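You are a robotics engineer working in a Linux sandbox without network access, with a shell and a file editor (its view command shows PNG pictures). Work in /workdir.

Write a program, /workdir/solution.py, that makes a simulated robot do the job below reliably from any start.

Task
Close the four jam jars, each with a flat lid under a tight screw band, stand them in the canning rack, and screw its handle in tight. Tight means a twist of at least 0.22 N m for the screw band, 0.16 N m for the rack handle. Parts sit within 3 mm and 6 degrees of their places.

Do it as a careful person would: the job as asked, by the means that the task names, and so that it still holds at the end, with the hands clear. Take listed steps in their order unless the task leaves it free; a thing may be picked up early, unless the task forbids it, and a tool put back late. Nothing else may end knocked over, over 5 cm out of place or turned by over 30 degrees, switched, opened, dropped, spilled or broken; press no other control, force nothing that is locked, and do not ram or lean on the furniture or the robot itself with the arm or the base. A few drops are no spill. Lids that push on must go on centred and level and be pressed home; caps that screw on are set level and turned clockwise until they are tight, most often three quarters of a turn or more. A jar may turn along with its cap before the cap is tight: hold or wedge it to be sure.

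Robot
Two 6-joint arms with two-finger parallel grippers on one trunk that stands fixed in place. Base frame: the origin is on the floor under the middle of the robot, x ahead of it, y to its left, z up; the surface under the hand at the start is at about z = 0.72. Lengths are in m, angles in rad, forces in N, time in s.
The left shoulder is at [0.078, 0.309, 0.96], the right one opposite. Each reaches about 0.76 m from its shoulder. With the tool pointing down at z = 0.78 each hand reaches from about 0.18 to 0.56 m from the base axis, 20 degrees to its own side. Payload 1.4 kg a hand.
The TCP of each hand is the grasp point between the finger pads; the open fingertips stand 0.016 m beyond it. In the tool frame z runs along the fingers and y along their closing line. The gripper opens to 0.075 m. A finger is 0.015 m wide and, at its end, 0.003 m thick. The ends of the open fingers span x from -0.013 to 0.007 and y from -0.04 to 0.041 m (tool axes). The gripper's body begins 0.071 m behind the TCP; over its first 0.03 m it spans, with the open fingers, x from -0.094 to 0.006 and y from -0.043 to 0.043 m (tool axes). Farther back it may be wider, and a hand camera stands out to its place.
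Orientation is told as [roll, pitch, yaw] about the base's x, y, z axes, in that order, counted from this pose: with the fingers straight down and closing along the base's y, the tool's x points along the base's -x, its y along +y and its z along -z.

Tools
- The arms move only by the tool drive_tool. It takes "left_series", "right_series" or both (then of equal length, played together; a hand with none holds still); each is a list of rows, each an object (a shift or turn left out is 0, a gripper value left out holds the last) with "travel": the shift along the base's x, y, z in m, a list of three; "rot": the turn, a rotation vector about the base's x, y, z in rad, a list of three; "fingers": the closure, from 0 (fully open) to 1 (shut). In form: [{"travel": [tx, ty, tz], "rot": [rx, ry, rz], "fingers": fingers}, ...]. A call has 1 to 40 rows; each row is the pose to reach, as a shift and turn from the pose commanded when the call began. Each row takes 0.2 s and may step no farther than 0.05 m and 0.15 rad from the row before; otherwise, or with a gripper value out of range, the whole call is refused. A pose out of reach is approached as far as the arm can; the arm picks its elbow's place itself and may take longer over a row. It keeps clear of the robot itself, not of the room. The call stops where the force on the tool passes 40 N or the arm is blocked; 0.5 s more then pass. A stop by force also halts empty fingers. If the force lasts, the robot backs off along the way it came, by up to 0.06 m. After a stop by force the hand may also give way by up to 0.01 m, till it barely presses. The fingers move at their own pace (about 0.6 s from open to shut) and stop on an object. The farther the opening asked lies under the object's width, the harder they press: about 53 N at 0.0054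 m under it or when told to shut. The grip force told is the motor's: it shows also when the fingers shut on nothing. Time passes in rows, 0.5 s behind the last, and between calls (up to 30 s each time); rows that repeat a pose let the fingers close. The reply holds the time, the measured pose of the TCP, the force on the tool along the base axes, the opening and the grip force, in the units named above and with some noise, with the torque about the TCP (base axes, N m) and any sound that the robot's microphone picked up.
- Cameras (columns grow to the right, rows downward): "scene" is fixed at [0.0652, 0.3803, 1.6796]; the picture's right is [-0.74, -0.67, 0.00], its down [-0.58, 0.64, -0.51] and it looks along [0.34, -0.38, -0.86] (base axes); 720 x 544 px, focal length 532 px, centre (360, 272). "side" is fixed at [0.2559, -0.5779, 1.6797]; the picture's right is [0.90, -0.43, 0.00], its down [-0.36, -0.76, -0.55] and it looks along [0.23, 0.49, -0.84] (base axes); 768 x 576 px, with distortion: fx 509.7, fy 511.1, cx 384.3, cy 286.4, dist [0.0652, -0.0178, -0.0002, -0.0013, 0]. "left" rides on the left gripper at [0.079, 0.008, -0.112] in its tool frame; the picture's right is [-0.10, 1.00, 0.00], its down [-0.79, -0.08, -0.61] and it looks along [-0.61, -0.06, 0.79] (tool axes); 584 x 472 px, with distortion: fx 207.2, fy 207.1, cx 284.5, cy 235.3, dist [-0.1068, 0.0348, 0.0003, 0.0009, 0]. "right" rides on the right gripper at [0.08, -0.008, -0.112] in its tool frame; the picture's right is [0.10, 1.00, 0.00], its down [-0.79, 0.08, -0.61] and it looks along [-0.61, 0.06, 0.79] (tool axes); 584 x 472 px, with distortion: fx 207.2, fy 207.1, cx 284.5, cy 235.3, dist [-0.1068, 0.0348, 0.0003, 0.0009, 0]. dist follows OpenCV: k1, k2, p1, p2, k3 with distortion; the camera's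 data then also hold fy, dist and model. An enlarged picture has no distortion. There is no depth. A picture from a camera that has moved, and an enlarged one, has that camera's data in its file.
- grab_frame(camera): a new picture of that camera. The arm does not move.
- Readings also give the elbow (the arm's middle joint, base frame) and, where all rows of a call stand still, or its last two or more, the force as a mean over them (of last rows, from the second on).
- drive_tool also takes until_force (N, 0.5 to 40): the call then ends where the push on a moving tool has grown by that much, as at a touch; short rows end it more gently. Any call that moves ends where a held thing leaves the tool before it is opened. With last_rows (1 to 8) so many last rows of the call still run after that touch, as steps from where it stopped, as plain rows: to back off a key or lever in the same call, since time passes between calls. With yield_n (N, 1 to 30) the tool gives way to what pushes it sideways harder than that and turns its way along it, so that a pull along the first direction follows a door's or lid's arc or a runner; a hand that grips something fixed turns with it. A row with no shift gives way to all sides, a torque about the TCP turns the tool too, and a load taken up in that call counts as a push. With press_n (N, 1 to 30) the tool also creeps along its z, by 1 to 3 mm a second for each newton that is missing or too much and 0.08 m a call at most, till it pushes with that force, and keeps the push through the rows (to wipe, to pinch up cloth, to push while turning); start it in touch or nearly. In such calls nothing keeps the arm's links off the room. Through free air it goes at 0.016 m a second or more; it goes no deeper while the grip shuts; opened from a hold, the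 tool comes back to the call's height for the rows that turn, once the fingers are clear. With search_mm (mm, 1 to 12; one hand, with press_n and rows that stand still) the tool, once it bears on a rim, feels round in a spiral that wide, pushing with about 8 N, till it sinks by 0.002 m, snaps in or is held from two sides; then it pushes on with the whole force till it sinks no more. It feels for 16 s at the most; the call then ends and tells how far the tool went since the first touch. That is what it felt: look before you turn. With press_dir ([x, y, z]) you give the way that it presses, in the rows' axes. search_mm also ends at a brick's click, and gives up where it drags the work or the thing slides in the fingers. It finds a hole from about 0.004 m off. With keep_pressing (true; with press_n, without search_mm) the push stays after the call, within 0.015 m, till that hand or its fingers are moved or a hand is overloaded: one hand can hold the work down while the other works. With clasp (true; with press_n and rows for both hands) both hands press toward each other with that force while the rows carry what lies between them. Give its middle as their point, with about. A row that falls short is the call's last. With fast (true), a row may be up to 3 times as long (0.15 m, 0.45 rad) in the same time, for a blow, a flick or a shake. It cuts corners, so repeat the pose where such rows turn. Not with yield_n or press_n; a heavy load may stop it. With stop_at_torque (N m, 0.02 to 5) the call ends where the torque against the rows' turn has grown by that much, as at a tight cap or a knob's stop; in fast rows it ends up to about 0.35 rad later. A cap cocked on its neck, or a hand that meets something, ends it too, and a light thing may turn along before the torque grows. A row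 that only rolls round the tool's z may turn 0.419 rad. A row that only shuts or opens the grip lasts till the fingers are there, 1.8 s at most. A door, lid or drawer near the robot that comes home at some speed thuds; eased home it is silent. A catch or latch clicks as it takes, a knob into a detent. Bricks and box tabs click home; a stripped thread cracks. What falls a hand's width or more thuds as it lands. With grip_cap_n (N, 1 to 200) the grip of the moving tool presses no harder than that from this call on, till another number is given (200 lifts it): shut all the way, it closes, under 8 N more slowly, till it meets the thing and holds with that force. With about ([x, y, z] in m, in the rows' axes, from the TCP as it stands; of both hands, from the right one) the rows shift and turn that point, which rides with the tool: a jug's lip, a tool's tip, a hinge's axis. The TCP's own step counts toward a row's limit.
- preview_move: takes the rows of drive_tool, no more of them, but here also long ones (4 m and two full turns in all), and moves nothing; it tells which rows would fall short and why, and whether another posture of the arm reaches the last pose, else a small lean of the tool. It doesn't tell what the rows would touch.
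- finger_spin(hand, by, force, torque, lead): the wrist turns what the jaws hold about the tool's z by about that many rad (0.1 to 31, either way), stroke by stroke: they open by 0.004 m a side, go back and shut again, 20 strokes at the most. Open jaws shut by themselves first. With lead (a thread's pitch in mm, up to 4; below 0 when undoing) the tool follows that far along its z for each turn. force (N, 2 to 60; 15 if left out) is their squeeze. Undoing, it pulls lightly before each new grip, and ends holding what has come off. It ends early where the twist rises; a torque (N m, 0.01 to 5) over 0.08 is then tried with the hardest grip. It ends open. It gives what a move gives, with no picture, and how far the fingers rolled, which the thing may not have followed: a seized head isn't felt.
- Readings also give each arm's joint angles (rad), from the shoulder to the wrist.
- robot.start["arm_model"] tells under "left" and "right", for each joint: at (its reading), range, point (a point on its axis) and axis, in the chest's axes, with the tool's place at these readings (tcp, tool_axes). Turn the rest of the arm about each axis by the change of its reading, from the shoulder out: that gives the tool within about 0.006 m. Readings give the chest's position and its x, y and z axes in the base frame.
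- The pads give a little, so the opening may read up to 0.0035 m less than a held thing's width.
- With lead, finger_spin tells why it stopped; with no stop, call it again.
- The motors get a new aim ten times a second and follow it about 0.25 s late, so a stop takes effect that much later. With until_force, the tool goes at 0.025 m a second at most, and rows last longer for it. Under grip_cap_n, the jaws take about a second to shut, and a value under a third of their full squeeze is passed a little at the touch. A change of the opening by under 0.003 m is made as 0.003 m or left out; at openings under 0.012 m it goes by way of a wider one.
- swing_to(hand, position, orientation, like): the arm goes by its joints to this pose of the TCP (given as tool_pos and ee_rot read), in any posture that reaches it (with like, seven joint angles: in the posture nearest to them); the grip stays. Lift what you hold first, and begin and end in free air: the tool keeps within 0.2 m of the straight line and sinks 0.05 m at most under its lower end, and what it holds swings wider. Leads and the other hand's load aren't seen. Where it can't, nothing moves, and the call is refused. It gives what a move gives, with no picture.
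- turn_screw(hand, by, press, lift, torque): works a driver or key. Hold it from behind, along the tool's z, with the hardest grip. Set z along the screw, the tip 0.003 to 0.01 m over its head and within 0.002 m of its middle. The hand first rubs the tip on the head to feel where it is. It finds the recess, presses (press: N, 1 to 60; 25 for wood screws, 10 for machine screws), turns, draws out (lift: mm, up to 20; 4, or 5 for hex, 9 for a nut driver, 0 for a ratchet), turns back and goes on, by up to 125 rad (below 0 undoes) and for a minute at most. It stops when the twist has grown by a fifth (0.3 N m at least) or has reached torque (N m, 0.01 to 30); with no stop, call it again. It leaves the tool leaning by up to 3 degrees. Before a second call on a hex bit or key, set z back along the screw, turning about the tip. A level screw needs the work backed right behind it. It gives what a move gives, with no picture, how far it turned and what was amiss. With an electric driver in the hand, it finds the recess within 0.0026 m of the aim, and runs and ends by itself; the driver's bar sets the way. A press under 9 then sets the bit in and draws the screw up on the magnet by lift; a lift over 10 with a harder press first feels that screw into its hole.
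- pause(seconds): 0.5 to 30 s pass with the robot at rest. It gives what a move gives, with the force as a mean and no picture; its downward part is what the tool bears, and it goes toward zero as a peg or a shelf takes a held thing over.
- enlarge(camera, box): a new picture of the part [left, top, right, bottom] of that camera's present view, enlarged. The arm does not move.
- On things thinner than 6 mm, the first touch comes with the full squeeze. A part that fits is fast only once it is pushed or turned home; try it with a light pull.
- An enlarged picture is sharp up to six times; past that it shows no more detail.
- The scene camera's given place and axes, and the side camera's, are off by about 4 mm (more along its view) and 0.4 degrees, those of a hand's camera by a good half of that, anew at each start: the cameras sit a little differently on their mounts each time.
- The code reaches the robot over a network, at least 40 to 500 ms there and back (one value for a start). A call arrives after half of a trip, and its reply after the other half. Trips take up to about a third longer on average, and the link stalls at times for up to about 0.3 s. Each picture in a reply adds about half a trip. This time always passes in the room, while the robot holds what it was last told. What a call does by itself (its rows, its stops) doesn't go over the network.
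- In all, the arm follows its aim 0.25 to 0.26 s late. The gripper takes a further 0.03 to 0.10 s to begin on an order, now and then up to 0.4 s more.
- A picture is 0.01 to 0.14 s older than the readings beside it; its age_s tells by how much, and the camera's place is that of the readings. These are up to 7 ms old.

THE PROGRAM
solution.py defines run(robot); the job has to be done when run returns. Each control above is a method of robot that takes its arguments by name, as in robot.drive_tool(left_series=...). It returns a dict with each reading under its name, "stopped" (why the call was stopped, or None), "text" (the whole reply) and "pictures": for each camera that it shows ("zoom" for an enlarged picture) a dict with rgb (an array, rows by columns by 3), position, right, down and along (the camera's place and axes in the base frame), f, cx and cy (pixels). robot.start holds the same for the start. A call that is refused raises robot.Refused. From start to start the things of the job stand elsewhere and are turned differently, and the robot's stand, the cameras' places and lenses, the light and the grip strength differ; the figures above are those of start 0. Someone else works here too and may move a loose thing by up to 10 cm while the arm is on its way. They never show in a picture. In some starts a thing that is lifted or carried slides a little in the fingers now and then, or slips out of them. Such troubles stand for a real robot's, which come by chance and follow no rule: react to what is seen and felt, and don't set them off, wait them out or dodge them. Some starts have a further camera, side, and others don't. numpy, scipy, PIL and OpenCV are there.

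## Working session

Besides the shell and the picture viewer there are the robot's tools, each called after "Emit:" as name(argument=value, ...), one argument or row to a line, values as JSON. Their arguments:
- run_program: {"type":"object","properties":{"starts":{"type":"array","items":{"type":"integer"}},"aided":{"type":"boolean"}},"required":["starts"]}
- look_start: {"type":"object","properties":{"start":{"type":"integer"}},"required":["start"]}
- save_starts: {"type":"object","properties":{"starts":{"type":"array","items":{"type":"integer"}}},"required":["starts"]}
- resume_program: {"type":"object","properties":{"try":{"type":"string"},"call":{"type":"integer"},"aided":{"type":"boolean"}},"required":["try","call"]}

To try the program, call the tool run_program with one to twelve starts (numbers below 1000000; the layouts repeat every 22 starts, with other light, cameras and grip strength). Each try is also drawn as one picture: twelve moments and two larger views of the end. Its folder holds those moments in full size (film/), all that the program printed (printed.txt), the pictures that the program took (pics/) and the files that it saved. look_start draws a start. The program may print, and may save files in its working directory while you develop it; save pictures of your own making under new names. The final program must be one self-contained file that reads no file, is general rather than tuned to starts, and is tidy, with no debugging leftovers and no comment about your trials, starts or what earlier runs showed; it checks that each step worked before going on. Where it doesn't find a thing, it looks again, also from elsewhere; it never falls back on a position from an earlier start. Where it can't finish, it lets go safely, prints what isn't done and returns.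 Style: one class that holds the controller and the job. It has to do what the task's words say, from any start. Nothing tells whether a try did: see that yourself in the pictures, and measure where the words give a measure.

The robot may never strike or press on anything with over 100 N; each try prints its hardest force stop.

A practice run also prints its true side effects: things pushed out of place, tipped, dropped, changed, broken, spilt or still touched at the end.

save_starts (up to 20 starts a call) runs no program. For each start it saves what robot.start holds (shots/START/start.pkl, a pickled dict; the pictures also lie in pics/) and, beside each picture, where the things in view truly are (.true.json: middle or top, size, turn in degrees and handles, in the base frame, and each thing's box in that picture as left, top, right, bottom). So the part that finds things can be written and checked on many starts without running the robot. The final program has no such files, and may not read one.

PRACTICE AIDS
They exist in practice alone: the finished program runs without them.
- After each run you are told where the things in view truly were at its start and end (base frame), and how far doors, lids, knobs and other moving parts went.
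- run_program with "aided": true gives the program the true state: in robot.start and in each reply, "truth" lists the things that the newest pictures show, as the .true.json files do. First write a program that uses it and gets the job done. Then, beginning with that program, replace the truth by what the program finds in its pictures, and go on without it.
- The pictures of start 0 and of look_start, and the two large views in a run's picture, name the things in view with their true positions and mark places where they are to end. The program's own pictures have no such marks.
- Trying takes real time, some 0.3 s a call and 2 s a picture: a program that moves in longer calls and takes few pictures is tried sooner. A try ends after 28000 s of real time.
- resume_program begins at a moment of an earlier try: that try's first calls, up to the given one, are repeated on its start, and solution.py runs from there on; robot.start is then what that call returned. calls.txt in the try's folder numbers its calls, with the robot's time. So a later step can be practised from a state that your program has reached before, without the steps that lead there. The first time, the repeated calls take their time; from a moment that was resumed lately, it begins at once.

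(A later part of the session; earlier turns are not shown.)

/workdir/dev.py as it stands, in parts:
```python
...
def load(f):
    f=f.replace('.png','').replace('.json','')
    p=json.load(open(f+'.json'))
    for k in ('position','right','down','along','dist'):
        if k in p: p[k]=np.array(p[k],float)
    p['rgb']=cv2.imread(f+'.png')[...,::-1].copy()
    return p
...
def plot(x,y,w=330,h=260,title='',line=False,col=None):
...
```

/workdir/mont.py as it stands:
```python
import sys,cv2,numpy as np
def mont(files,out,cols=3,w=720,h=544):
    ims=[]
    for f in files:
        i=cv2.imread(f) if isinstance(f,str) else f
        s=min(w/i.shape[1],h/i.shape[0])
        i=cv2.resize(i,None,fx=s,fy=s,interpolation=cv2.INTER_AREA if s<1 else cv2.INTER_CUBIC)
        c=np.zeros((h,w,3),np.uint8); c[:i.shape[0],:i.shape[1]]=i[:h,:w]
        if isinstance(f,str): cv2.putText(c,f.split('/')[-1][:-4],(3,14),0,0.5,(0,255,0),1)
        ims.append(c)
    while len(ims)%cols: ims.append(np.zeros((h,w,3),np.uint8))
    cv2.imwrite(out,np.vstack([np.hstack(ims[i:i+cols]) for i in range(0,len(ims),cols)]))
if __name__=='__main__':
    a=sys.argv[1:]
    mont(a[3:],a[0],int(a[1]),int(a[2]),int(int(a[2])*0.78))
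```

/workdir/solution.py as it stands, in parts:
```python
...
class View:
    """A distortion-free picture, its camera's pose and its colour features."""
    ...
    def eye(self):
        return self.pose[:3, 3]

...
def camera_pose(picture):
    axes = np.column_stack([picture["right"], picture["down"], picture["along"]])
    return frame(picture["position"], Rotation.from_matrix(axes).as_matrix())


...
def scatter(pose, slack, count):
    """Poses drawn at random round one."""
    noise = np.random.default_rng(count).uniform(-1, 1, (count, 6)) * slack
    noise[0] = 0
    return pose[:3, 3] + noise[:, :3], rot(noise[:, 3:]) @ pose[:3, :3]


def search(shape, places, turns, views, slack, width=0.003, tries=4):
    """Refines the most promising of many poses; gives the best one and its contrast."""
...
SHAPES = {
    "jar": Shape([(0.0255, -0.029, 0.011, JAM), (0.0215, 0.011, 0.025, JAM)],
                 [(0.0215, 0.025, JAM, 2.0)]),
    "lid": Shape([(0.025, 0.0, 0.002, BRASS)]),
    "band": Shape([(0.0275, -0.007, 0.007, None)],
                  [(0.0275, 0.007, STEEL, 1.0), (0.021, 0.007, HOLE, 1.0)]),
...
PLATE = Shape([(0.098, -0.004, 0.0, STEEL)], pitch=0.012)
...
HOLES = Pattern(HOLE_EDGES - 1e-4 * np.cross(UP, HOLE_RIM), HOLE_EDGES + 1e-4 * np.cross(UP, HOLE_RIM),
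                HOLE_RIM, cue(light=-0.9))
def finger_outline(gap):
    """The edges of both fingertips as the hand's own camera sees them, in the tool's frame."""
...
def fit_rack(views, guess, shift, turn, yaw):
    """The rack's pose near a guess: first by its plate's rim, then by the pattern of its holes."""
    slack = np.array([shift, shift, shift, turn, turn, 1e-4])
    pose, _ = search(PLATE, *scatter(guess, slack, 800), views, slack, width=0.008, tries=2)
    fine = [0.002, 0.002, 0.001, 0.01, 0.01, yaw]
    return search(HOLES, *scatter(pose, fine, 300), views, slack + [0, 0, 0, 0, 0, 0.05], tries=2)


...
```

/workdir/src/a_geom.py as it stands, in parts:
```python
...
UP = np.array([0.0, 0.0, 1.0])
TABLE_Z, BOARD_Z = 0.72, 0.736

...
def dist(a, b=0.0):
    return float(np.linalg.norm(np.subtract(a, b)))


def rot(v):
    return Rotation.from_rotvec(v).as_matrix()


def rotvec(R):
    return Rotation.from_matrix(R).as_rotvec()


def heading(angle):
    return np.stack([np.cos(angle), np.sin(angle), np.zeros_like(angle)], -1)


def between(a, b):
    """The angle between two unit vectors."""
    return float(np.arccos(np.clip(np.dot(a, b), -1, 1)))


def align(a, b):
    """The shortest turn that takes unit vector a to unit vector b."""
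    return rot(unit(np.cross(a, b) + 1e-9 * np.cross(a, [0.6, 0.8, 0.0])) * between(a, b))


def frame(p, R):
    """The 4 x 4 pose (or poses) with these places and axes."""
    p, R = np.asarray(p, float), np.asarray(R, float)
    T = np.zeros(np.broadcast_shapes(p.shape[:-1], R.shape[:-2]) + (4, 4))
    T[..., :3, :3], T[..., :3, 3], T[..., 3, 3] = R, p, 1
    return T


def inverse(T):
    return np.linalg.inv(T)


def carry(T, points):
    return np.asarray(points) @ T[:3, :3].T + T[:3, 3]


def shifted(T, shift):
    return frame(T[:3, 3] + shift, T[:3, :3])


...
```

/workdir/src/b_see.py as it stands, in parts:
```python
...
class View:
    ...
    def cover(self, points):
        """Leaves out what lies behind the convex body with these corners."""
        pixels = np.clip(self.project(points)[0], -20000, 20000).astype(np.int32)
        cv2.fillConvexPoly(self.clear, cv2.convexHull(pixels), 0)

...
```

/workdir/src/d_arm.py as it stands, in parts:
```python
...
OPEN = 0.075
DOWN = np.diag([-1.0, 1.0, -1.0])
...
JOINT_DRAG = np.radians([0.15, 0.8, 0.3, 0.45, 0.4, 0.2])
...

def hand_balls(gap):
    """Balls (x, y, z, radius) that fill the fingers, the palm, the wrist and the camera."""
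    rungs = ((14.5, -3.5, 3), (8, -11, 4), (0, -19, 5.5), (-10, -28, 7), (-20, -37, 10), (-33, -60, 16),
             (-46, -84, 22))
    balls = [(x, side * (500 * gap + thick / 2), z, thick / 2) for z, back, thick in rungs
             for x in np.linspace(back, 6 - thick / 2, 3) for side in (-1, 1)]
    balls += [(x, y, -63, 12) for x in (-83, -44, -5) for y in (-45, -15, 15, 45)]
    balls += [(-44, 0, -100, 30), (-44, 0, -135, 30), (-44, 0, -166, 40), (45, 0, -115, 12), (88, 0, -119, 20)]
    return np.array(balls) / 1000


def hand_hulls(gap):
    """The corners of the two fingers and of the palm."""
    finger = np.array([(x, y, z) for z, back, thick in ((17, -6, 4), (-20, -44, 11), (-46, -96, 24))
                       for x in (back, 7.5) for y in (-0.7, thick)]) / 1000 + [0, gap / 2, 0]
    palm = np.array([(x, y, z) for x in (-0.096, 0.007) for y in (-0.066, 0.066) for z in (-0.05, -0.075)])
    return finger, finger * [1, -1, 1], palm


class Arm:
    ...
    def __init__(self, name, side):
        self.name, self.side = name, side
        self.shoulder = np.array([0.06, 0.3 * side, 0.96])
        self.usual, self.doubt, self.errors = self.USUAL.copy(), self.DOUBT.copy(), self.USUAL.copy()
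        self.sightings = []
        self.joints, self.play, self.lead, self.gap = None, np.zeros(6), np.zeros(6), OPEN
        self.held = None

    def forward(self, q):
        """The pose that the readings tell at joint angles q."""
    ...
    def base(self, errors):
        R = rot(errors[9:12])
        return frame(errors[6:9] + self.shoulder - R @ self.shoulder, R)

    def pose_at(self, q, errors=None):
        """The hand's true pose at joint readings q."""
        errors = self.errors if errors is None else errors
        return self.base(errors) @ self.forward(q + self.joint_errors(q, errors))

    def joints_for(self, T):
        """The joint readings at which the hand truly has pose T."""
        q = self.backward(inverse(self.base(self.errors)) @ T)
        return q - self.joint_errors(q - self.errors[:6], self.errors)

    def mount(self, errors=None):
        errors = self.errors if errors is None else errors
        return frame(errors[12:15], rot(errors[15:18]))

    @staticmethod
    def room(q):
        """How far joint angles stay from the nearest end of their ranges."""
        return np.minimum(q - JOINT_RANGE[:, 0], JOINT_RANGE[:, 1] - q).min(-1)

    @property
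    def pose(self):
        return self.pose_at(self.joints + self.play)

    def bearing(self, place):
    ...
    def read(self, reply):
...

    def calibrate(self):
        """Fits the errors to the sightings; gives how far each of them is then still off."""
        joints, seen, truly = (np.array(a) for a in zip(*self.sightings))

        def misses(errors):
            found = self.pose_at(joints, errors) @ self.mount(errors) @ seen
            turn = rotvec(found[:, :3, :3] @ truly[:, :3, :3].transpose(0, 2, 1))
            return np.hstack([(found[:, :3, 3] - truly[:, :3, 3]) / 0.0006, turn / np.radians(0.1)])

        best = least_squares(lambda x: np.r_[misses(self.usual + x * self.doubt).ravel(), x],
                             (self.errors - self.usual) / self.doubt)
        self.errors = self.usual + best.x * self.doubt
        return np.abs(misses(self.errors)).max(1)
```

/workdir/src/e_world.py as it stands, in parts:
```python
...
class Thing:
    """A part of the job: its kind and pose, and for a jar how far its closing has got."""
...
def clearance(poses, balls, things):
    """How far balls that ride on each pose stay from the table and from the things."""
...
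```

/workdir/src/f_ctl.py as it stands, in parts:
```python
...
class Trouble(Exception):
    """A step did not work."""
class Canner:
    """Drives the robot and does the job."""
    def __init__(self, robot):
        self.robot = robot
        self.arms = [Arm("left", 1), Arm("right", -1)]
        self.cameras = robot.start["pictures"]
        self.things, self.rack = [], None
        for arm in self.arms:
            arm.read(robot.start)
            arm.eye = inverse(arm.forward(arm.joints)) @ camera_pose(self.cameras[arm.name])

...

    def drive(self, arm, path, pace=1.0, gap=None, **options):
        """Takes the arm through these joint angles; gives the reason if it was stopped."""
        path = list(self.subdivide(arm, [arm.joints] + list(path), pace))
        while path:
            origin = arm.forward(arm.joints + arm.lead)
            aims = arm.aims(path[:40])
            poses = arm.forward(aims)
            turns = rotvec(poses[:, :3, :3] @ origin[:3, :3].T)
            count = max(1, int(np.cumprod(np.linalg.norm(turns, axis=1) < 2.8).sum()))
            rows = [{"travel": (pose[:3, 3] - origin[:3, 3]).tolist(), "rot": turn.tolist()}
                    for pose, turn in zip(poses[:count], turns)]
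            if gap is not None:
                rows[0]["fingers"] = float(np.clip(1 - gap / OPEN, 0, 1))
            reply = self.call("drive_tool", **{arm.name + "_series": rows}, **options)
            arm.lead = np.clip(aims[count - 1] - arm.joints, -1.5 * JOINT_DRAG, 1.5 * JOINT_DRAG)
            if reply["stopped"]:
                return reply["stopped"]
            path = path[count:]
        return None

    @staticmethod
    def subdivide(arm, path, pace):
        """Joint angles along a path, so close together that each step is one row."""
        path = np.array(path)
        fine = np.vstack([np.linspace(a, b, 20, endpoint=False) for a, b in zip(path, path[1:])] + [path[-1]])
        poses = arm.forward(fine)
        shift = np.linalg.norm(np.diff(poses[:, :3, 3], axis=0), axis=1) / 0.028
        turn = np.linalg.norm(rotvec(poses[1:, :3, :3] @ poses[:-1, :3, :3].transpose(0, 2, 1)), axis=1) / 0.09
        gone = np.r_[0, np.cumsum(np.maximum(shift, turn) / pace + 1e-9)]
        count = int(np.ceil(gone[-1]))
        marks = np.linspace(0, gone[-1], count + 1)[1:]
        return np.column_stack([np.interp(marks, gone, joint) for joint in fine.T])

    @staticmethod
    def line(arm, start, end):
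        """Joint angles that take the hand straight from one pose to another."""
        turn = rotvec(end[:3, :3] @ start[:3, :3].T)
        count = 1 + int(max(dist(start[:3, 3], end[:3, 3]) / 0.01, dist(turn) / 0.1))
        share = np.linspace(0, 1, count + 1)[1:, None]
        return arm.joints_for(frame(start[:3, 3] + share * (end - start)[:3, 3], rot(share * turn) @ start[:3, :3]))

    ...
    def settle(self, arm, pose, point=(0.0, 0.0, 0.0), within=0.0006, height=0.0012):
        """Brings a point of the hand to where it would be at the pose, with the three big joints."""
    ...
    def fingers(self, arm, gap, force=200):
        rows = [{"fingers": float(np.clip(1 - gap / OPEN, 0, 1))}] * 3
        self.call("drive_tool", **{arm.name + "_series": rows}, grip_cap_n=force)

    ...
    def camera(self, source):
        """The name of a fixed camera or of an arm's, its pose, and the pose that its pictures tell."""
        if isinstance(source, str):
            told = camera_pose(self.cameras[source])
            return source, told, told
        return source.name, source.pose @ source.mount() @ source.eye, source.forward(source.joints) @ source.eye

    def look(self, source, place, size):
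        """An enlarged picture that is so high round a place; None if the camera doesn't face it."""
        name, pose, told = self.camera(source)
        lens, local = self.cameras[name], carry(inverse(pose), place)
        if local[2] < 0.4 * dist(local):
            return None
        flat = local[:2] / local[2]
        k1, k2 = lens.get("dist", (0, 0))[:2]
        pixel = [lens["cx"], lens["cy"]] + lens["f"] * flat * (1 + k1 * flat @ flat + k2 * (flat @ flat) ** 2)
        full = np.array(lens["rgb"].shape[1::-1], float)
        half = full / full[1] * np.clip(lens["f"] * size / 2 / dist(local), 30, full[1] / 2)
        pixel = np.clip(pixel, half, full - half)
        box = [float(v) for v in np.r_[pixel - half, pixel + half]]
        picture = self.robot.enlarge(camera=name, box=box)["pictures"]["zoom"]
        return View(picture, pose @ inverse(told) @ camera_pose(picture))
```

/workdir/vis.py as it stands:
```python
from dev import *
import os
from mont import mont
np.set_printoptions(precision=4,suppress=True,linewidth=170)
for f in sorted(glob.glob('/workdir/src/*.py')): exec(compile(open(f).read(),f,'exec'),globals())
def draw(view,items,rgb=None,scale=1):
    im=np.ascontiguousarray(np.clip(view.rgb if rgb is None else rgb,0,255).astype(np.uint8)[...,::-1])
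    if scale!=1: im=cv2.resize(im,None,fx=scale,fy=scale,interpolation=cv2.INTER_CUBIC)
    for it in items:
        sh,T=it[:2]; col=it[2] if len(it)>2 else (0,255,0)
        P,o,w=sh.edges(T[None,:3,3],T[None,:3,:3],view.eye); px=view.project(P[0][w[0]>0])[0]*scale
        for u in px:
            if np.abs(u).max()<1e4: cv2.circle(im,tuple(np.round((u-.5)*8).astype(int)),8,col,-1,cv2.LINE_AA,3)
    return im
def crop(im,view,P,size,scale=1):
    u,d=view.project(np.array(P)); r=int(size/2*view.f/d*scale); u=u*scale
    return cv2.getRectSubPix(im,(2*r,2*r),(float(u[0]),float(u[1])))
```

```bash
cd /workdir && python3 - <<'E'
import re
s=open('vis.py').read()
s=s.replace("for f in sorted(glob.glob('/workdir/src/*.py')): exec(compile(open(f).read(),f,'exec'),globals())",
"open('/workdir/all.py','w').write(''.join(open(f).read() for f in sorted(glob.glob('/workdir/src/*.py')))); exec(compile(open('/workdir/all.py').read(),'/workdir/all.py','exec'),globals())")
open('vis.py','w').write(s)
s=open('src/f_ctl.py').read()
a=s.index("    def drive(self"); b=s.index("    @staticmethod\n    def line")
s=s[:a]+'''    def drive(self, arm, path, pace=1.0, gap=None, **options):
        """Takes the arm through these joint angles; gives the reason if it was stopped."""
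        path = np.array([arm.joints, *path])
        path = np.vstack([np.linspace(a, b, 9)[1:] for a, b in zip(path, path[1:])])
        aims, before = arm.aims(path), arm.joints
        poses = arm.forward(self.steps(arm, np.vstack([arm.joints + arm.lead, aims]), pace))
        stopped = None
        while len(poses) > 1 and not stopped:
            turns = rotvec(poses[1:41, :3, :3] @ poses[0, :3, :3].T)
            count = int(np.cumprod(np.linalg.norm(turns, axis=1) < 2.8).sum())
            rows = [{"travel": (pose - poses[0])[:3, 3].tolist(), "rot": turn.tolist()}
                    for pose, turn in zip(poses[1:count + 1], turns)]
            if gap is not None:
                rows[0]["fingers"] = closure(gap)
            stopped = self.call("drive_tool", **{arm.name + "_series": rows}, **options)["stopped"]
            poses = poses[count:]
        lagging = np.clip(aims[-1] - arm.joints, -1.5 * JOINT_DRAG, 1.5 * JOINT_DRAG)
        sliding = (np.abs(arm.joints - before) > 2 * JOINT_DRAG) | bool(stopped)
        arm.lead = np.where(sliding, aims[-1] - path[-1], lagging)
        return stopped

    @staticmethod
    def steps(arm, path, pace):
        """Joint angles along a path, evenly spread so that each step is one row."""
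        poses = arm.forward(path)
        shift = np.linalg.norm(np.diff(poses[:, :3, 3], axis=0), axis=1) / 0.04
        turn = np.linalg.norm(rotvec(poses[1:, :3, :3] @ poses[:-1, :3, :3].transpose(0, 2, 1)), axis=1) / 0.12
        swing = np.abs(np.diff(path, axis=0)).max(1) / 0.15
        gone = np.r_[0, np.cumsum(np.max([shift, turn, swing], 0) / pace + 1e-9)]
        marks = np.linspace(0, gone[-1], int(np.ceil(gone[-1])) + 1)
        return np.column_stack([np.interp(marks, gone, joint) for joint in path.T])

'''+s[b:]
s=s.replace('''        rows = [{"fingers": float(np.clip(1 - gap / OPEN, 0, 1))}] * 3
        self.call("drive_tool", **{arm.name + "_series": rows}, grip_cap_n=force)''','''        self.call("drive_tool", **{arm.name + "_series": [{"fingers": closure(gap)}] * 3}, grip_cap_n=force)''')
s=s.replace('''        self.things, self.rack = [], None
''','''        self.fixed = {name: np.eye(4) for name in ("scene", "side") if name in self.cameras}
        self.things, self.rack = [], None
''')
s=s.replace('''            return source, told, told
''','''            return source, self.fixed[source] @ told, told
''')
s=s.replace('''        return View(picture, pose @ inverse(told) @ camera_pose(picture))
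''','''        view = View(picture, pose @ inverse(told) @ camera_pose(picture))
        if not isinstance(source, str) and not bare:
            for hull in hand_hulls(source.gap):
                view.cover(carry(source.pose, hull))
        return view
''').replace("def look(self, source, place, size):","def look(self, source, place, size, bare=False):")
open('src/f_ctl.py','w').write(s)
s=open('src/d_arm.py').read()
s=s.replace('''def hand_balls(gap):''','''def closure(gap):
    return float(np.clip(1 - gap / OPEN, 0, 1))


def hand_turn(bearing, tilt, spin=0.0):
    """The hand's axes when it points down, spun about itself and then tilted toward a bearing."""
    bearing, tilt, spin = np.broadcast_arrays(bearing, tilt, spin)
    return Rotation.from_euler("ZYZ", np.stack([bearing, -tilt, spin], -1)).as_matrix() @ DOWN


def hand_balls(gap):''')
open('src/d_arm.py','w').write(s)
s=open('src/a_geom.py').read()
s=s.replace("TABLE_Z, BOARD_Z = 0.72, 0.736","TABLE_Z, RACK_Z, BOARD_Z = 0.72, 0.724, 0.736")
open('src/a_geom.py','w').write(s)
E
cat > src/g_cal.py <<'E'

    # ---- calibrating

    def park(self, arm):
        """Takes the hand up and out to its own side."""
        bearing = 1.2 * arm.side
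        rest = frame(arm.shoulder + 0.27 * heading(bearing) - 0.01 * UP, hand_turn(bearing, 0.0))
        if dist(arm.pose[:3, 3], rest[:3, 3]) > 0.03:
            self.travel(arm, rest)

    def sight_rack(self, name):
        """The rack's pose as a fixed camera sees it, or None."""
        middle = frame([0.52, -0.05, RACK_Z], np.eye(3))
        view = self.look(name, middle[:3, 3], 0.7)
        level = np.array([0.02, 0.02, 1e-4, 1e-4, 1e-4, 1e-4])
        pose, _ = search(PLATE, *scatter(middle, [0.22, 0.28, 0, 0, 0, 0], 4000), [view], level, 0.012, 6)
        view = self.look(name, pose[:3, 3], 0.25)
        pose, _ = search(PLATE, *scatter(pose, [0.01, 0.01, 0, 0, 0, 0], 200), [view], level)
        poses = scatter(pose, [0.002, 0.002, 0, 0, 0, np.pi / 4], 3000)
        pose, score = search(HOLES, *poses, [view], [0.01, 0.01, 0.005, 0.006, 0.006, 0.05], 0.002)
        return pose if score > 0.5 else None

    def find_rack(self):
        """Finds the rack with the fixed cameras, and sets these right by it."""
        seen = {name: self.sight_rack(name) for name in self.fixed}
        seen = {name: pose for name, pose in seen.items() if pose is not None}
        if not seen:
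            raise Trouble("the rack isn't seen")
        first = next(iter(seen.values()))
        place = np.r_[np.mean([pose[:2, 3] for pose in seen.values()], 0)[:2], RACK_Z]
        self.rack = Thing("rack", frame(place, align(first[:3, 2], UP) @ first[:3, :3]))
        for name, pose in seen.items():
            quarters = np.round(rotvec(self.rack.pose[:3, :3] @ pose[:3, :3].T)[2] / (np.pi / 2))
            pose = pose @ frame(np.zeros(3), rot(quarters * np.pi / 2 * UP))
            self.fixed[name] = self.rack.pose @ inverse(pose) @ self.fixed[name]

    def stations(self, arm, place, count):
        """Poses high over the work, unlike each other, from which the hand's camera sees a place."""
        low, high = [-0.15, 0.24, 0.89, -0.1, -1.6], [0.85, 0.6, 0.98, 0.75, 1.6]
        aside, reach, height, tilt, spin = np.random.default_rng(0).uniform(low, high, (6000, 5)).T
        bearing = arm.bearing(place) + arm.side * aside
        places = arm.shoulder * [1, 1, 0] + reach[:, None] * heading(bearing) + height[:, None] * UP
        poses = frame(places, hand_turn(bearing, tilt, spin))
        joints, cameras = arm.joints_for(poses), poses @ arm.eye
        x, y, depth = np.einsum("ni,nij->jn", place - cameras[:, :3, 3], cameras[:, :3, :3])
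        away = np.sqrt(x ** 2 + y ** 2 + depth ** 2)
        good = ((arm.room(joints) > 0.2) & (0.3 < places[:, 0]) & (places[:, 0] < 0.56) & (away < 0.38)
                & (arm.side * places[:, 1] > -0.08) & (np.abs(x) < 0.85 * depth) & (-0.8 * depth < y)
                & (y < np.where(np.abs(x) < 0.6 * depth, -0.2, 0.2) * depth)
                & (cameras[:, 2, 3] - place[2] > 0.6 * away))
        poses, joints = poses[good], joints[good] * [3, 2, 2, 1.5, 1.5, 1]
        chosen = [int(np.argmin(np.linalg.norm(joints - joints.mean(0), axis=1)))]
        while len(chosen) < count:
            chosen.append(int(np.argmax(np.linalg.norm(joints[:, None] - joints[chosen], axis=-1).min(1))))
        return poses[chosen]

    def calibrate(self, arm):
        """Learns where the hand truly is, from the rack and the fingertips as its camera sees them."""
        arm.sightings, fingertips = [], []
        for station in self.stations(arm, self.rack.place, 12):
            self.travel(arm, station)
            here = arm.pose @ arm.mount()
            if len(fingertips) < 3:
                view = self.look(arm, arm.pose[:3, 3], 0.1, bare=True)
                view.pose = inverse(here) @ view.pose
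                fingertips.append(view)
            doubt = (0.035, 0.12, 0.12) if len(arm.sightings) < 3 else (0.015, 0.04, 0.04)
            pose, score = fit_rack([self.look(arm, self.rack.place, 0.25)], self.rack.pose, *doubt)
            if score > 0.55:
                arm.sightings.append((arm.joints + arm.play, inverse(here) @ pose, self.rack.pose))
                misses = arm.calibrate()
                if misses.max() > 4:
                    del arm.sightings[int(np.argmax(misses))]
            if len(arm.sightings) >= 8:
                break
        slack = np.array([0.007, 0.004, 0.007, 0.001, 0.001, 0.001])
        tips, _ = search(finger_outline(arm.gap), *scatter(np.eye(4), slack, 300), fingertips, slack, 0.002)
        arm.usual[12:15], arm.doubt[12:15] = -tips[:3, 3], 0.0007
        self.park(arm)
        return len(arm.sightings) >= 6 and arm.calibrate().max() < 4
E
cat > src/h_plan.py <<'E'

    # ---- travelling

    def obstacles(self, *left_out):
        held = [arm.held for arm in self.arms]
        return [thing for thing in self.things if thing not in left_out and thing not in held]

    def travel(self, arm, goal, gap=None):
        """Takes the hand and what it holds to a pose, over everything that lies between."""
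        balls = hand_balls(max(arm.gap, gap or 0))
        if arm.held:
            corners = carry(arm.grip, arm.held.corners())
            balls = np.vstack([balls, np.c_[corners, np.full(len(corners), 0.002)]])
        start, things = arm.pose, self.obstacles()
        ends = clearance(np.array([start, goal]), balls, things)
        for level in np.arange(min(start[2, 3], goal[2, 3]), 1.05, 0.02):
            rise, fall = (shifted(pose, max(level - pose[2, 3], 0) * UP) for pose in (start, goal))
            up, down = self.line(arm, start, rise), self.line(arm, fall, goal)
            across = np.linspace(up[-1], arm.joints_for(fall), 40)
            if clearance(arm.pose_at(across), balls, things).min() > min(0.015, ends.min() - 0.001):
                stopped = self.drive(arm, [*up, across[-1], *down], 0.6 if arm.held else 1.0, gap)
                if stopped:
                    raise Trouble(stopped)
                return
        raise Trouble("no free way")
E
cat > ex/base.py <<'E'


import pickle, time
class Ex(Canner):
    """Experiment harness with truth."""
    def call(self, control, **a):
        r = super().call(control, **a); self.last = r
        self.log.append((control, {k: v for k, v in a.items() if 'series' not in k}, r['stopped'], r['text'], [(x.joints.copy(), x.pose, x.force, x.torque, x.gap) for x in self.arms]))
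        return r
    def truth(self):
        T = {}
        for c in self.fixed:
            for t in self.robot.grab_frame(camera=c)['truth']:
                if 'size' in t: T[t['name'], tuple(t['centre'])] = t
            if len(T) >= 16: break
        return list(T.values())
    def things_true(self):
        out = []
        for t in self.truth():
            k = 'board' if 'board' in t['name'] else 'rack' if 'canning' in t['name'] else [k for k in SHAPES if k in t['name']][0]
            p = np.array(t['centre']); y = np.radians(t['yaw'])
            if k == 'board': p[2] = .728; y += np.pi/2
            if k == 'rack': p[2] = RACK_Z
            th = Thing(k, frame(p, rot(y*UP) @ rot([np.radians(t['tilt']), 0, 0]))); th.t = t; out.append(th)
        return out
    def begin(self, arms=(0, 1), true=True):
        self.log = []
        for a in self.arms: self.park(a)
        self.find_rack()
        self.things = self.things_true(); rk = [t for t in self.things if t.kind == 'rack'][0]
        print('rack err', ((self.rack.place-rk.place)*1e3).round(1), round((np.degrees(rotvec(self.rack.pose[:3, :3] @ rk.pose[:3, :3].T)[2])+45) % 90-45, 1), end=' ')
        if true:
            d = (rotvec(self.rack.pose[:3, :3] @ rk.pose[:3, :3].T)[2]+np.pi/4) % (np.pi/2)-np.pi/4
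            new = frame(rk.place, rot(-d*UP) @ self.rack.pose[:3, :3])
            for n in self.fixed: self.fixed[n] = new @ inverse(self.rack.pose) @ self.fixed[n]
            rk.pose = new; self.rack = rk
        for i in arms:
            a = self.arms[i]; ok = self.calibrate(a); print(a.name, ok, len(a.sightings), a.calibrate().max().round(1), end=' ')
        print()
    def save(self):
        pickle.dump(dict(log=self.log, arms=[{k: v for k, v in a.__dict__.items() if k != 'held'} for a in self.arms], fixed=self.fixed, rack=self.rack.pose), open('state.pkl', 'wb'))
E
cat > ex/e7.py <<'E'

def run(robot):
    c = Ex(robot); t0 = time.process_time()
    try:
        c.begin()
        print('calls', len(c.log), 'clock', c.last['clock'], 'cpu', round(time.process_time()-t0))
        for a in c.arms:
            E = []
            for k in range(5):
                g = frame([.3+.02*k, a.side*(.02+.04*(k % 3)), .86+.01*(k % 2)], hand_turn(-a.side*.6, .1*k, 0.3*k-.5))
                c.travel(a, g); e0 = (a.pose-g)[:3, 3]*1e3; n = len(c.log); c.settle(a, g)
                E.append('%.1f>%.1f,%.1f(%d)%.1fd' % (dist(e0), dist((a.pose-g)[:2, 3])*1e3, (a.pose-g)[2, 3]*1e3, len(c.log)-n, np.degrees(dist(rotvec(a.pose[:3, :3] @ g[:3, :3].T)))))
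            print(*E); c.park(a)
    finally: c.save()
E
cat > b.sh <<'E'
#!/bin/bash
cd /workdir; cat src/*.py ex/base.py ex/$1.py > solution.py; python3 -c "import solution"
E
chmod +x b.sh; ./b.sh e7; python3 - <<'E'
import sys; sys.path.insert(0,'/workdir')
from vis import *
class R: pass
import time
for s in (0,4,12,18):
    r=R(); r.start=start(s); c=Canner(r); rk=[t for t in truth(s) if 'canning' in t['name']][0]
    for a in c.arms:
        t=time.time(); P=c.stations(a,np.array([*rk['centre'][:2],.724]),12); print(s,a.name,round(time.time()-t,2),np.ptp(a.joints_for(P[:8]),axis=0).round(2), P[:,0,3].min().round(2))
E
```

```text
0 left 0.01 [0.66 0.94 1.7  1.25 0.17 2.89] 0.33
0 right 0.02 [0.65 1.23 1.93 1.21 0.23 2.82] 0.32
4 left 0.01 [0.73 1.15 1.85 1.26 0.21 2.9 ] 0.31
4 right 0.02 [0.75 1.53 2.07 1.27 0.29 2.92] 0.3
12 left 0.01 [0.33 0.61 1.31 1.25 0.14 2.97] 0.43
12 right 0.01 [0.6  1.02 1.79 1.29 0.18 2.85] 0.39
18 left 0.01 [0.52 0.79 1.47 1.21 0.15 2.97] 0.32
18 right 0.01 [0.73 1.53 2.08 1.26 0.3  2.82] 0.31
```

```bash
cd /workdir && python3 - <<'E'
s=open('src/g_cal.py').read()
s=s.replace('''[-0.15, 0.24, 0.89, -0.1, -1.6], [0.85, 0.6, 0.98, 0.75, 1.6]
        aside, reach, height, tilt, spin = np.random.default_rng(0).uniform(low, high, (6000, 5)).T''','''[-0.15, 0.24, 0.89, -0.1, -1.6, -0.9], [0.85, 0.6, 0.98, 0.75, 1.6, 0.9]
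        aside, reach, height, tilt, spin, skew = np.random.default_rng(0).uniform(low, high, (20000, 6)).T''')
s=s.replace("hand_turn(bearing, tilt, spin))\n        joints, cam","hand_turn(bearing + skew, tilt, spin - skew))\n        joints, cam")
open('src/g_cal.py','w').write(s)
E
./b.sh e7
```

```text
(no output)
```

Emit:
run_program(
  starts=[11,12,19],
  aided=true,
)

```text
start 11: the program ran to its end; ended at 172 s after 104 calls; force stops 0; side effects: none; picture: runs/010_start11/film.png
truly, at the start (base frame, m): canning rack middle [0.508, -0.079, 0.737], turned -90.0 degrees; strawberry jam jar middle [0.685, 0.016, 0.753], turned -5.0 degrees; flat lid middle [0.558, 0.155, 0.747], turned -90.0 degrees; strawberry jam jar middle [0.642, 0.329, 0.769], turned 94.0 degrees; flat lid middle [0.558, 0.235, 0.747], turned -90.0 degrees; strawberry jam jar middle [0.695, -0.331, 0.769], turned 64.0 degrees; flat lid middle [0.563, -0.326, 0.747], turned -98.0 degrees; strawberry jam jar middle [0.642, -0.417, 0.769], turned -58.0 degrees; flat lid middle [0.553, -0.405, 0.747], turned -98.0 degrees; screw band middle [0.458, 0.099, 0.743], turned 127.0 degrees; screw band middle [0.411, 0.297, 0.738], turned -143.0 degrees; screw band middle [0.439, -0.29, 0.743], turned 92.0 degrees; screw band middle [0.39, -0.378, 0.727], turned -170.0 degrees; rack handle middle [0.609, -0.493, 0.749], turned -75.0 degrees; jam jar board middle [0.558, -0.401, 0.733], turned -98.0 degrees; jam jar board middle [0.563, 0.23, 0.732], turned -90.0 degrees
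truly, at the end (base frame, m): canning rack middle [0.508, -0.079, 0.737], turned -90.0 degrees; strawberry jam jar middle [0.685, 0.016, 0.753], turned -5.0 degrees; flat lid middle [0.558, 0.155, 0.747], turned -90.0 degrees; strawberry jam jar middle [0.642, 0.329, 0.769], turned 94.0 degrees; flat lid middle [0.558, 0.235, 0.747], turned -90.0 degrees; strawberry jam jar middle [0.695, -0.331, 0.769], turned 64.0 degrees; flat lid middle [0.563, -0.326, 0.747], turned -98.0 degrees; strawberry jam jar middle [0.642, -0.417, 0.769], turned -58.0 degrees; flat lid middle [0.553, -0.405, 0.747], turned -98.0 degrees; screw band middle [0.458, 0.099, 0.743], turned 127.0 degrees; screw band middle [0.411, 0.297, 0.738], turned -143.0 degrees; screw band middle [0.439, -0.29, 0.743], turned 92.0 degrees; screw band middle [0.39, -0.378, 0.727], turned -170.0 degrees; rack handle middle [0.609, -0.493, 0.749], turned -75.0 degrees
rack err [3.  1.3 0. ] -0.4 left True 8 1.2 right True 8 1.3 
calls 29 clock 114.8 cpu 5
3.3>2.1,3.1(5)0.7d 6.0>0.9,0.9(5)0.7d 1.8>0.3,0.1(2)0.3d 2.4>0.5,0.8(3)0.7d 0.6>0.6,1.0(5)0.3d
4.1>0.3,-1.0(3)0.2d 3.9>1.2,-0.6(5)0.5d 2.9>0.5,-1.1(1)0.5d 5.7>0.1,-0.7(3)0.5d 4.0>0.6,-0.6(3)0.7d

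start 12: the program ran to its end; ended at 176 s after 102 calls; force stops 0; side effects: none; picture: runs/010_start12/film.png
truly, at the start (base frame, m): canning rack middle [0.595, -0.113, 0.737], turned -17.0 degrees; strawberry jam jar middle [0.659, 0.081, 0.769], turned 159.0 degrees; flat lid middle [0.558, 0.105, 0.747], turned -90.0 degrees; strawberry jam jar middle [0.699, 0.197, 0.769], turned 10.0 degrees; flat lid middle [0.558, 0.185, 0.747], turned -90.0 degrees; strawberry jam jar middle [0.72, -0.319, 0.759], turned -19.0 degrees; flat lid middle [0.531, -0.346, 0.747], turned -87.0 degrees; strawberry jam jar middle [0.67, -0.459, 0.769], turned -177.0 degrees; flat lid middle [0.535, -0.426, 0.747], turned -87.0 degrees; screw band middle [0.416, 0.065, 0.738], turned -110.0 degrees; screw band middle [0.58, 0.264, 0.743], turned 6.0 degrees; screw band middle [0.355, -0.367, 0.727], turned -132.0 degrees; screw band middle [0.361, -0.465, 0.727], turned -134.0 degrees; rack handle middle [0.472, -0.529, 0.749], turned 111.0 degrees; jam jar board middle [0.54, -0.42, 0.733], turned -87.0 degrees; yellow t-shirt middle [0.571, -0.751, 0.752], its own corners (two of the hem, then the upper outer ends) [[0.484, -0.759, 0.722], [0.557, -0.746, 0.721], [0.617, -0.85, 0.721], [0.513, -0.675, 0.721]], the middle of its top edge [0.659, -0.774, 0.722], 21% lying open
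truly, at the end (base frame, m): canning rack middle [0.595, -0.113, 0.737], turned -17.0 degrees; strawberry jam jar middle [0.659, 0.081, 0.769], turned 159.0 degrees; flat lid middle [0.558, 0.105, 0.747], turned -90.0 degrees; strawberry jam jar middle [0.699, 0.197, 0.769], turned 10.0 degrees; flat lid middle [0.558, 0.185, 0.747], turned -90.0 degrees; strawberry jam jar middle [0.72, -0.319, 0.759], turned -19.0 degrees; flat lid middle [0.531, -0.346, 0.747], turned -87.0 degrees; strawberry jam jar middle [0.67, -0.459, 0.769], turned -177.0 degrees; flat lid middle [0.535, -0.426, 0.747], turned -87.0 degrees; screw band middle [0.416, 0.065, 0.738], turned -110.0 degrees; screw band middle [0.58, 0.264, 0.743], turned 6.0 degrees; screw band middle [0.355, -0.367, 0.727], turned -132.0 degrees; screw band middle [0.361, -0.465, 0.727], turned -134.0 degrees; rack handle middle [0.472, -0.529, 0.749], turned 111.0 degrees
rack err [ 3.8 -2.2  0. ] -0.1 left True 8 1.6 right True 8 2.1 
calls 25 clock 107.3 cpu 5
5.8>1.3,-0.3(5)0.5d 2.0>0.4,-0.2(4)0.7d 4.3>0.3,-0.3(5)0.8d 5.0>1.0,0.0(5)0.4d 3.1>1.7,-2.8(5)0.3d
2.5>0.1,-0.6(1)0.5d 4.6>0.3,-0.2(4)0.5d 2.7>0.3,-0.6(1)0.2d 4.5>0.5,0.2(2)0.6d 6.7>2.2,0.9(5)0.5d

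start 19: the program ran to its end; ended at 172 s after 99 calls; force stops 0; side effects: none; picture: runs/010_start19/film.png
truly, at the start (base frame, m): canning rack middle [0.513, -0.06, 0.737], turned -90.0 degrees; strawberry jam jar middle [0.67, -0.004, 0.753], turned 96.0 degrees; flat lid middle [0.526, 0.132, 0.747], turned -97.0 degrees; strawberry jam jar middle [0.616, 0.239, 0.769], turned -23.0 degrees; flat lid middle [0.537, 0.212, 0.747], turned -97.0 degrees; strawberry jam jar middle [0.421, -0.245, 0.769], turned -173.0 degrees; flat lid middle [0.541, -0.265, 0.747], turned -81.0 degrees; strawberry jam jar middle [0.637, -0.364, 0.769], turned -90.0 degrees; flat lid middle [0.554, -0.343, 0.747], turned -81.0 degrees; screw band middle [0.42, 0.094, 0.743], turned 157.0 degrees; screw band middle [0.462, 0.277, 0.743], turned -48.0 degrees; screw band middle [0.474, -0.331, 0.743], turned 102.0 degrees; screw band middle [0.377, -0.335, 0.727], turned -122.0 degrees; rack handle middle [0.553, -0.442, 0.749], turned -24.0 degrees; yellow t-shirt middle [0.571, -0.701, 0.752], its own corners (two of the hem, then the upper outer ends) [[0.484, -0.709, 0.722], [0.557, -0.696, 0.721], [0.617, -0.8, 0.721], [0.513, -0.625, 0.721]], the middle of its top edge [0.659, -0.724, 0.722], 21% lying open; jam jar board middle [0.541, 0.206, 0.732], turned -97.0 degrees
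truly, at the end (base frame, m): canning rack middle [0.513, -0.06, 0.737], turned -90.0 degrees; strawberry jam jar middle [0.67, -0.004, 0.753], turned 96.0 degrees; flat lid middle [0.526, 0.132, 0.747], turned -97.0 degrees; strawberry jam jar middle [0.616, 0.239, 0.769], turned -23.0 degrees; flat lid middle [0.537, 0.212, 0.747], turned -97.0 degrees; strawberry jam jar middle [0.421, -0.245, 0.769], turned -173.0 degrees; flat lid middle [0.541, -0.265, 0.747], turned -81.0 degrees; strawberry jam jar middle [0.637, -0.364, 0.769], turned -90.0 degrees; flat lid middle [0.554, -0.343, 0.747], turned -81.0 degrees; screw band middle [0.42, 0.094, 0.743], turned 157.0 degrees; screw band middle [0.462, 0.277, 0.743], turned -48.0 degrees; screw band middle [0.474, -0.331, 0.743], turned 102.0 degrees; screw band middle [0.377, -0.335, 0.727], turned -122.0 degrees; rack handle middle [0.553, -0.442, 0.749], turned -24.0 degrees
rack err [5.3 1.7 0. ] 0.3 left True 8 2.1 right True 8 1.2 
calls 27 clock 110.9 cpu 5
3.2>0.3,-0.3(1)0.9d 3.9>0.5,-0.8(5)0.4d 1.2>0.6,0.5(5)0.1d 1.0>0.2,0.3(3)0.4d 1.6>0.3,-0.2(1)0.5d
4.7>0.4,-0.6(4)0.7d 3.7>0.5,-0.3(1)0.8d 2.8>0.2,-1.2(2)0.5d 3.6>0.7,-0.6(5)0.5d 4.5>0.8,0.4(5)0.6d
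```

```bash
cd /workdir
python3 - <<'E'
import pickle,numpy as np
np.set_printoptions(precision=2,suppress=True,linewidth=170)
for r,i,lo,hi in(('010_start11',0,29,42),('010_start12',0,45,53),('010_start12',1,68,76)):
    L=pickle.load(open(f'runs/{r}/state.pkl','rb'))['log']
    for k in range(lo,min(hi,len(L))):
        print(k,np.degrees(L[k][4][i][0]-L[k-1][4][i][0]),(L[k][4][i][1]-L[k-1][4][i][1])[:3,3]*1e3)
    print()
print(L[70][3])
E
```

```text
29 [122.92  23.54 -12.05 -11.66  -1.33  -8.96] [ 142.09 -534.7   -91.49]
30 [-0.31 -0.43  0.4  -0.19 -0.06 -0.25] [-0.28  0.69  0.53]
31 [-0.23 -0.8   1.4  -0.2   0.07 -0.12] [-2.27  5.3  -0.12]
32 [ 0.33 -0.18 -0.39 -0.12 -0.07  0.05] [ 1.49 -2.39  2.23]
33 [-0.12 -0.02 -0.12  0.03 -0.02 -0.  ] [ 0.34 -0.55  0.55]
34 [ 0.15  0.08 -0.39  0.01  0.06  0.04] [ 1.15 -1.79  1.37]
35 [-7.35 -8.88 10.08 -7.1   1.69  9.43] [20.68 38.11 11.43]
36 [-0.05  0.15  0.97 -0.21  0.16  0.12] [-2.83  3.78 -4.05]
37 [-0.12  0.2  -0.13 -0.3  -0.12 -0.  ] [ 1.63 -0.58 -0.84]
38 [ 0.32  0.18  0.08 -0.03  0.01  0.03] [-0.49  0.17 -1.26]
39 [-0.22 -0.13 -0.28  0.23 -0.    0.01] [ 0.42 -0.44  1.2 ]
40 [ 0.35 -0.35  0.18 -0.07  0.12  0.07] [-0.75 -0.46  1.31]
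41 [ -8.99  -6.17  11.24 -10.32  -0.92   8.5 ] [ 18.05  40.38 -10.95]

45 [-0.09  0.2  -0.03  0.04 -0.01 -0.07] [ 0.24  0.52 -0.61]
46 [0.16 0.53 0.08 0.03 0.1  0.06] [-0.8   1.03 -4.  ]
47 [ 0.1  -0.08  0.12 -0.04 -0.   -0.01] [-0.46  0.38 -0.56]
48 [ -7.96  -5.67  12.2  -12.52  -2.21   8.98] [21.68 37.91 -7.67]
49 [ 0.08  0.05  0.93 -0.74 -0.07  0.2 ] [-2.35  1.06 -3.8 ]
50 [-0.13 -0.11 -0.38  0.09 -0.09  0.29] [ 1.71 -1.21  2.22]
51 [-0.05 -0.37  0.07 -0.13 -0.09 -0.05] [ 0.71 -0.36  2.45]
52 [-0.18  0.13 -0.    0.32 -0.09  0.02] [-0.48  1.52 -0.48]

68 [-0.37  0.57  0.65 -0.5  -0.19 -0.58] [-0.29 -3.5  -5.78]
69 [ 0.33  0.29  0.05 -0.03 -0.26  0.02] [-1.18  0.4  -2.3 ]
70 [ 0.5  -0.13  0.    0.03  0.14 -0.02] [-2.13  2.73  0.17]
71 [-0.37 -0.56  0.21 -0.29  0.01 -0.02] [1.   0.03 2.97]
72 [-0.54  0.03  0.05  0.02  0.03 -0.1 ] [ 2.21 -3.28 -0.17]
73 [-109.32  -13.05   -6.39   41.81   -1.41   34.26] [-222.48 -489.05   87.11]

clock: 168.6
left_tool_pos: [0.1719, 0.5436, 0.9501]
left_ee_rot: [-0.017, 0.026, 1.236]
left_ft_force: [0.2, 0.4, -0.4]
left_ft_torque: [0.01, -0.02, 0.02]
left_finger_gap: 0.0749
left_gripper_force: 0.1
left_joint angles: [-1.164, 0.182, 0.0, 1.752, 1.234, 1.552, 0.072]
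left_elbow: [0.0872, 0.362, 1.22]
right_tool_pos: [0.3793, -0.0556, 0.8584]
right_ee_rot: [-0.244, -0.312, 1.337]
right_ft_force: [1.7, 0.4, -0.2]
right_ft_torque: [0.0, -0.03, -0.01]
right_finger_gap: 0.0749
right_gripper_force: 0.1
right_joint angles: [0.723, 0.377, 0.0, 1.892, 0.48, 1.595, -0.579]
right_elbow: [0.1482, -0.2218, 1.206]
right joints allow a turn about the tool's z of: [2.793, -1.396]
chest position: [-0.0001, 0.0001, 0.9599]
chest axes: [[1.0, 0.0, 0.0], [0.0, 1.0, 0.0], [0.0, 0.0, 1.0]]
```

```bash
cd /workdir && python3 - <<'E'
from vis import *
ims=[]
for r in('009_start11','009_start12'):
    L=pickle.load(open(f'runs/{r}/log.pkl','rb'))
    for t,c,q,f,ck in L[:4]: print(t,np.degrees(q-c).round(2))
    for j in range(6):
        l=[x for x in L if x[0]==j]; c0=L[0][1]
        ims.append(plot([np.degrees(x[1]-c0)[j] for x in l],[np.degrees(x[2]-c0) for x in l],300,260,'j%d'%(j+1),True))
mont(ims,'v/m.png',6,300,260)
E
```

```text
big [ 0.3  -0.91 -0.49  0.82 -0.2   0.47]
wait [ 0.3  -0.95 -0.46  0.83 -0.2   0.47]
wait [ 0.29 -1.03 -0.32  0.71 -0.2   0.52]
wait [ 0.27 -0.93 -0.44  0.84 -0.21  0.5 ]
big [-0.12 -0.95 -0.03  0.46 -0.15 -0.18]
wait [-0.15 -0.98  0.12  0.34 -0.27 -0.2 ]
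wait [-0.14 -1.    0.16  0.31 -0.27 -0.2 ]
wait [-0.13 -0.95  0.12  0.43 -0.27 -0.19]
```

View /workdir/v/m.png

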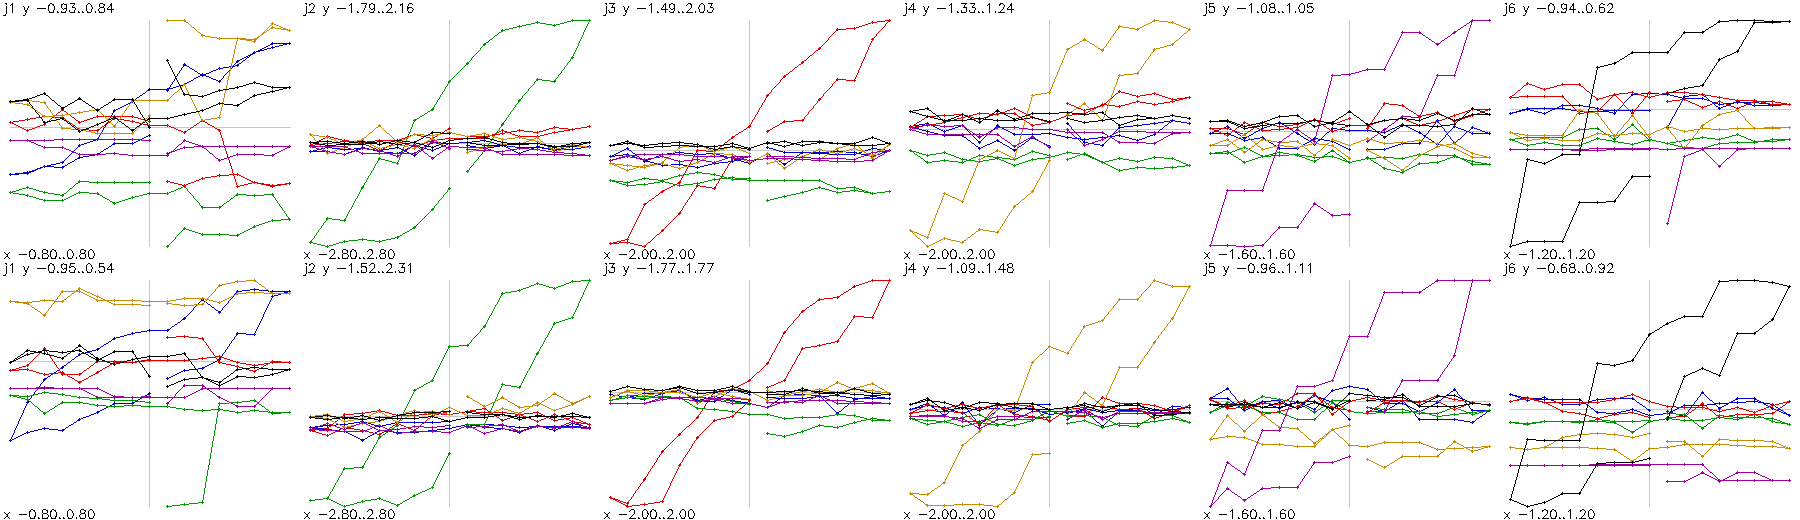

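```bash
cd /workdir && python3 - <<'E'
s=open('src/f_ctl.py').read()
a=s.index("        lagging = np.clip(aims"); b=s.index("    @staticmethod\n    def steps")
s=s[:a]+'''        arm.follow(aims[-1], aims[-1] - path[-1], before, bool(stopped) or "press_n" in options)
        return stopped

'''+s[b:]
s=s.replace('''        marks = np.linspace(0, gone[-1], int(np.ceil(gone[-1])) + 1)
''','''        easing = np.array([0.6, 0.3, 0.1, 0.0]) * pace
        easing = easing[easing < 0.7 * gone[-1] * pace] / pace
        marks = np.r_[np.linspace(0, gone[-1] - easing[0], int(np.ceil(gone[-1])) + 1), gone[-1] - easing[1:]]
''')
open('src/f_ctl.py','w').write(s)
s=open('src/d_arm.py').read()
s=s.replace('''    def calibrate(self):''','''    def follow(self, aim, lead, before, halted):
        """Keeps track of how far the command is ahead of each joint; a halt leaves that unsure."""
        sliding = np.abs(self.joints - before) > 3 * JOINT_DRAG
        lagging = np.clip(aim - self.joints, -1.8 * JOINT_DRAG, 1.8 * JOINT_DRAG)
        self.lead = lead if halted else lagging + sliding * self.unsure * (lead - lagging)
        self.unsure = np.ones(6) if halted else np.where(sliding, self.unsure / (1 + self.unsure), self.unsure)

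    def calibrate(self):''').replace('''        self.held = None
''','''        self.unsure = np.full(6, 0.2)
        self.held, self.grip = None, None
''')
open('src/d_arm.py','w').write(s)
E
sed -n '/def steps/,/return np.col/p' src/f_ctl.py
```

```text
    def steps(arm, path, pace):
        """Joint angles along a path, evenly spread so that each step is one row."""
        poses = arm.forward(path)
        shift = np.linalg.norm(np.diff(poses[:, :3, 3], axis=0), axis=1) / 0.04
        turn = np.linalg.norm(rotvec(poses[1:, :3, :3] @ poses[:-1, :3, :3].transpose(0, 2, 1)), axis=1) / 0.12
        swing = np.abs(np.diff(path, axis=0)).max(1) / 0.15
        gone = np.r_[0, np.cumsum(np.max([shift, turn, swing], 0) / pace + 1e-9)]
        easing = np.array([0.6, 0.3, 0.1, 0.0]) * pace
        easing = easing[easing < 0.7 * gone[-1] * pace] / pace
        marks = np.r_[np.linspace(0, gone[-1] - easing[0], int(np.ceil(gone[-1])) + 1), gone[-1] - easing[1:]]
        return np.column_stack([np.interp(marks, gone, joint) for joint in path.T])
```

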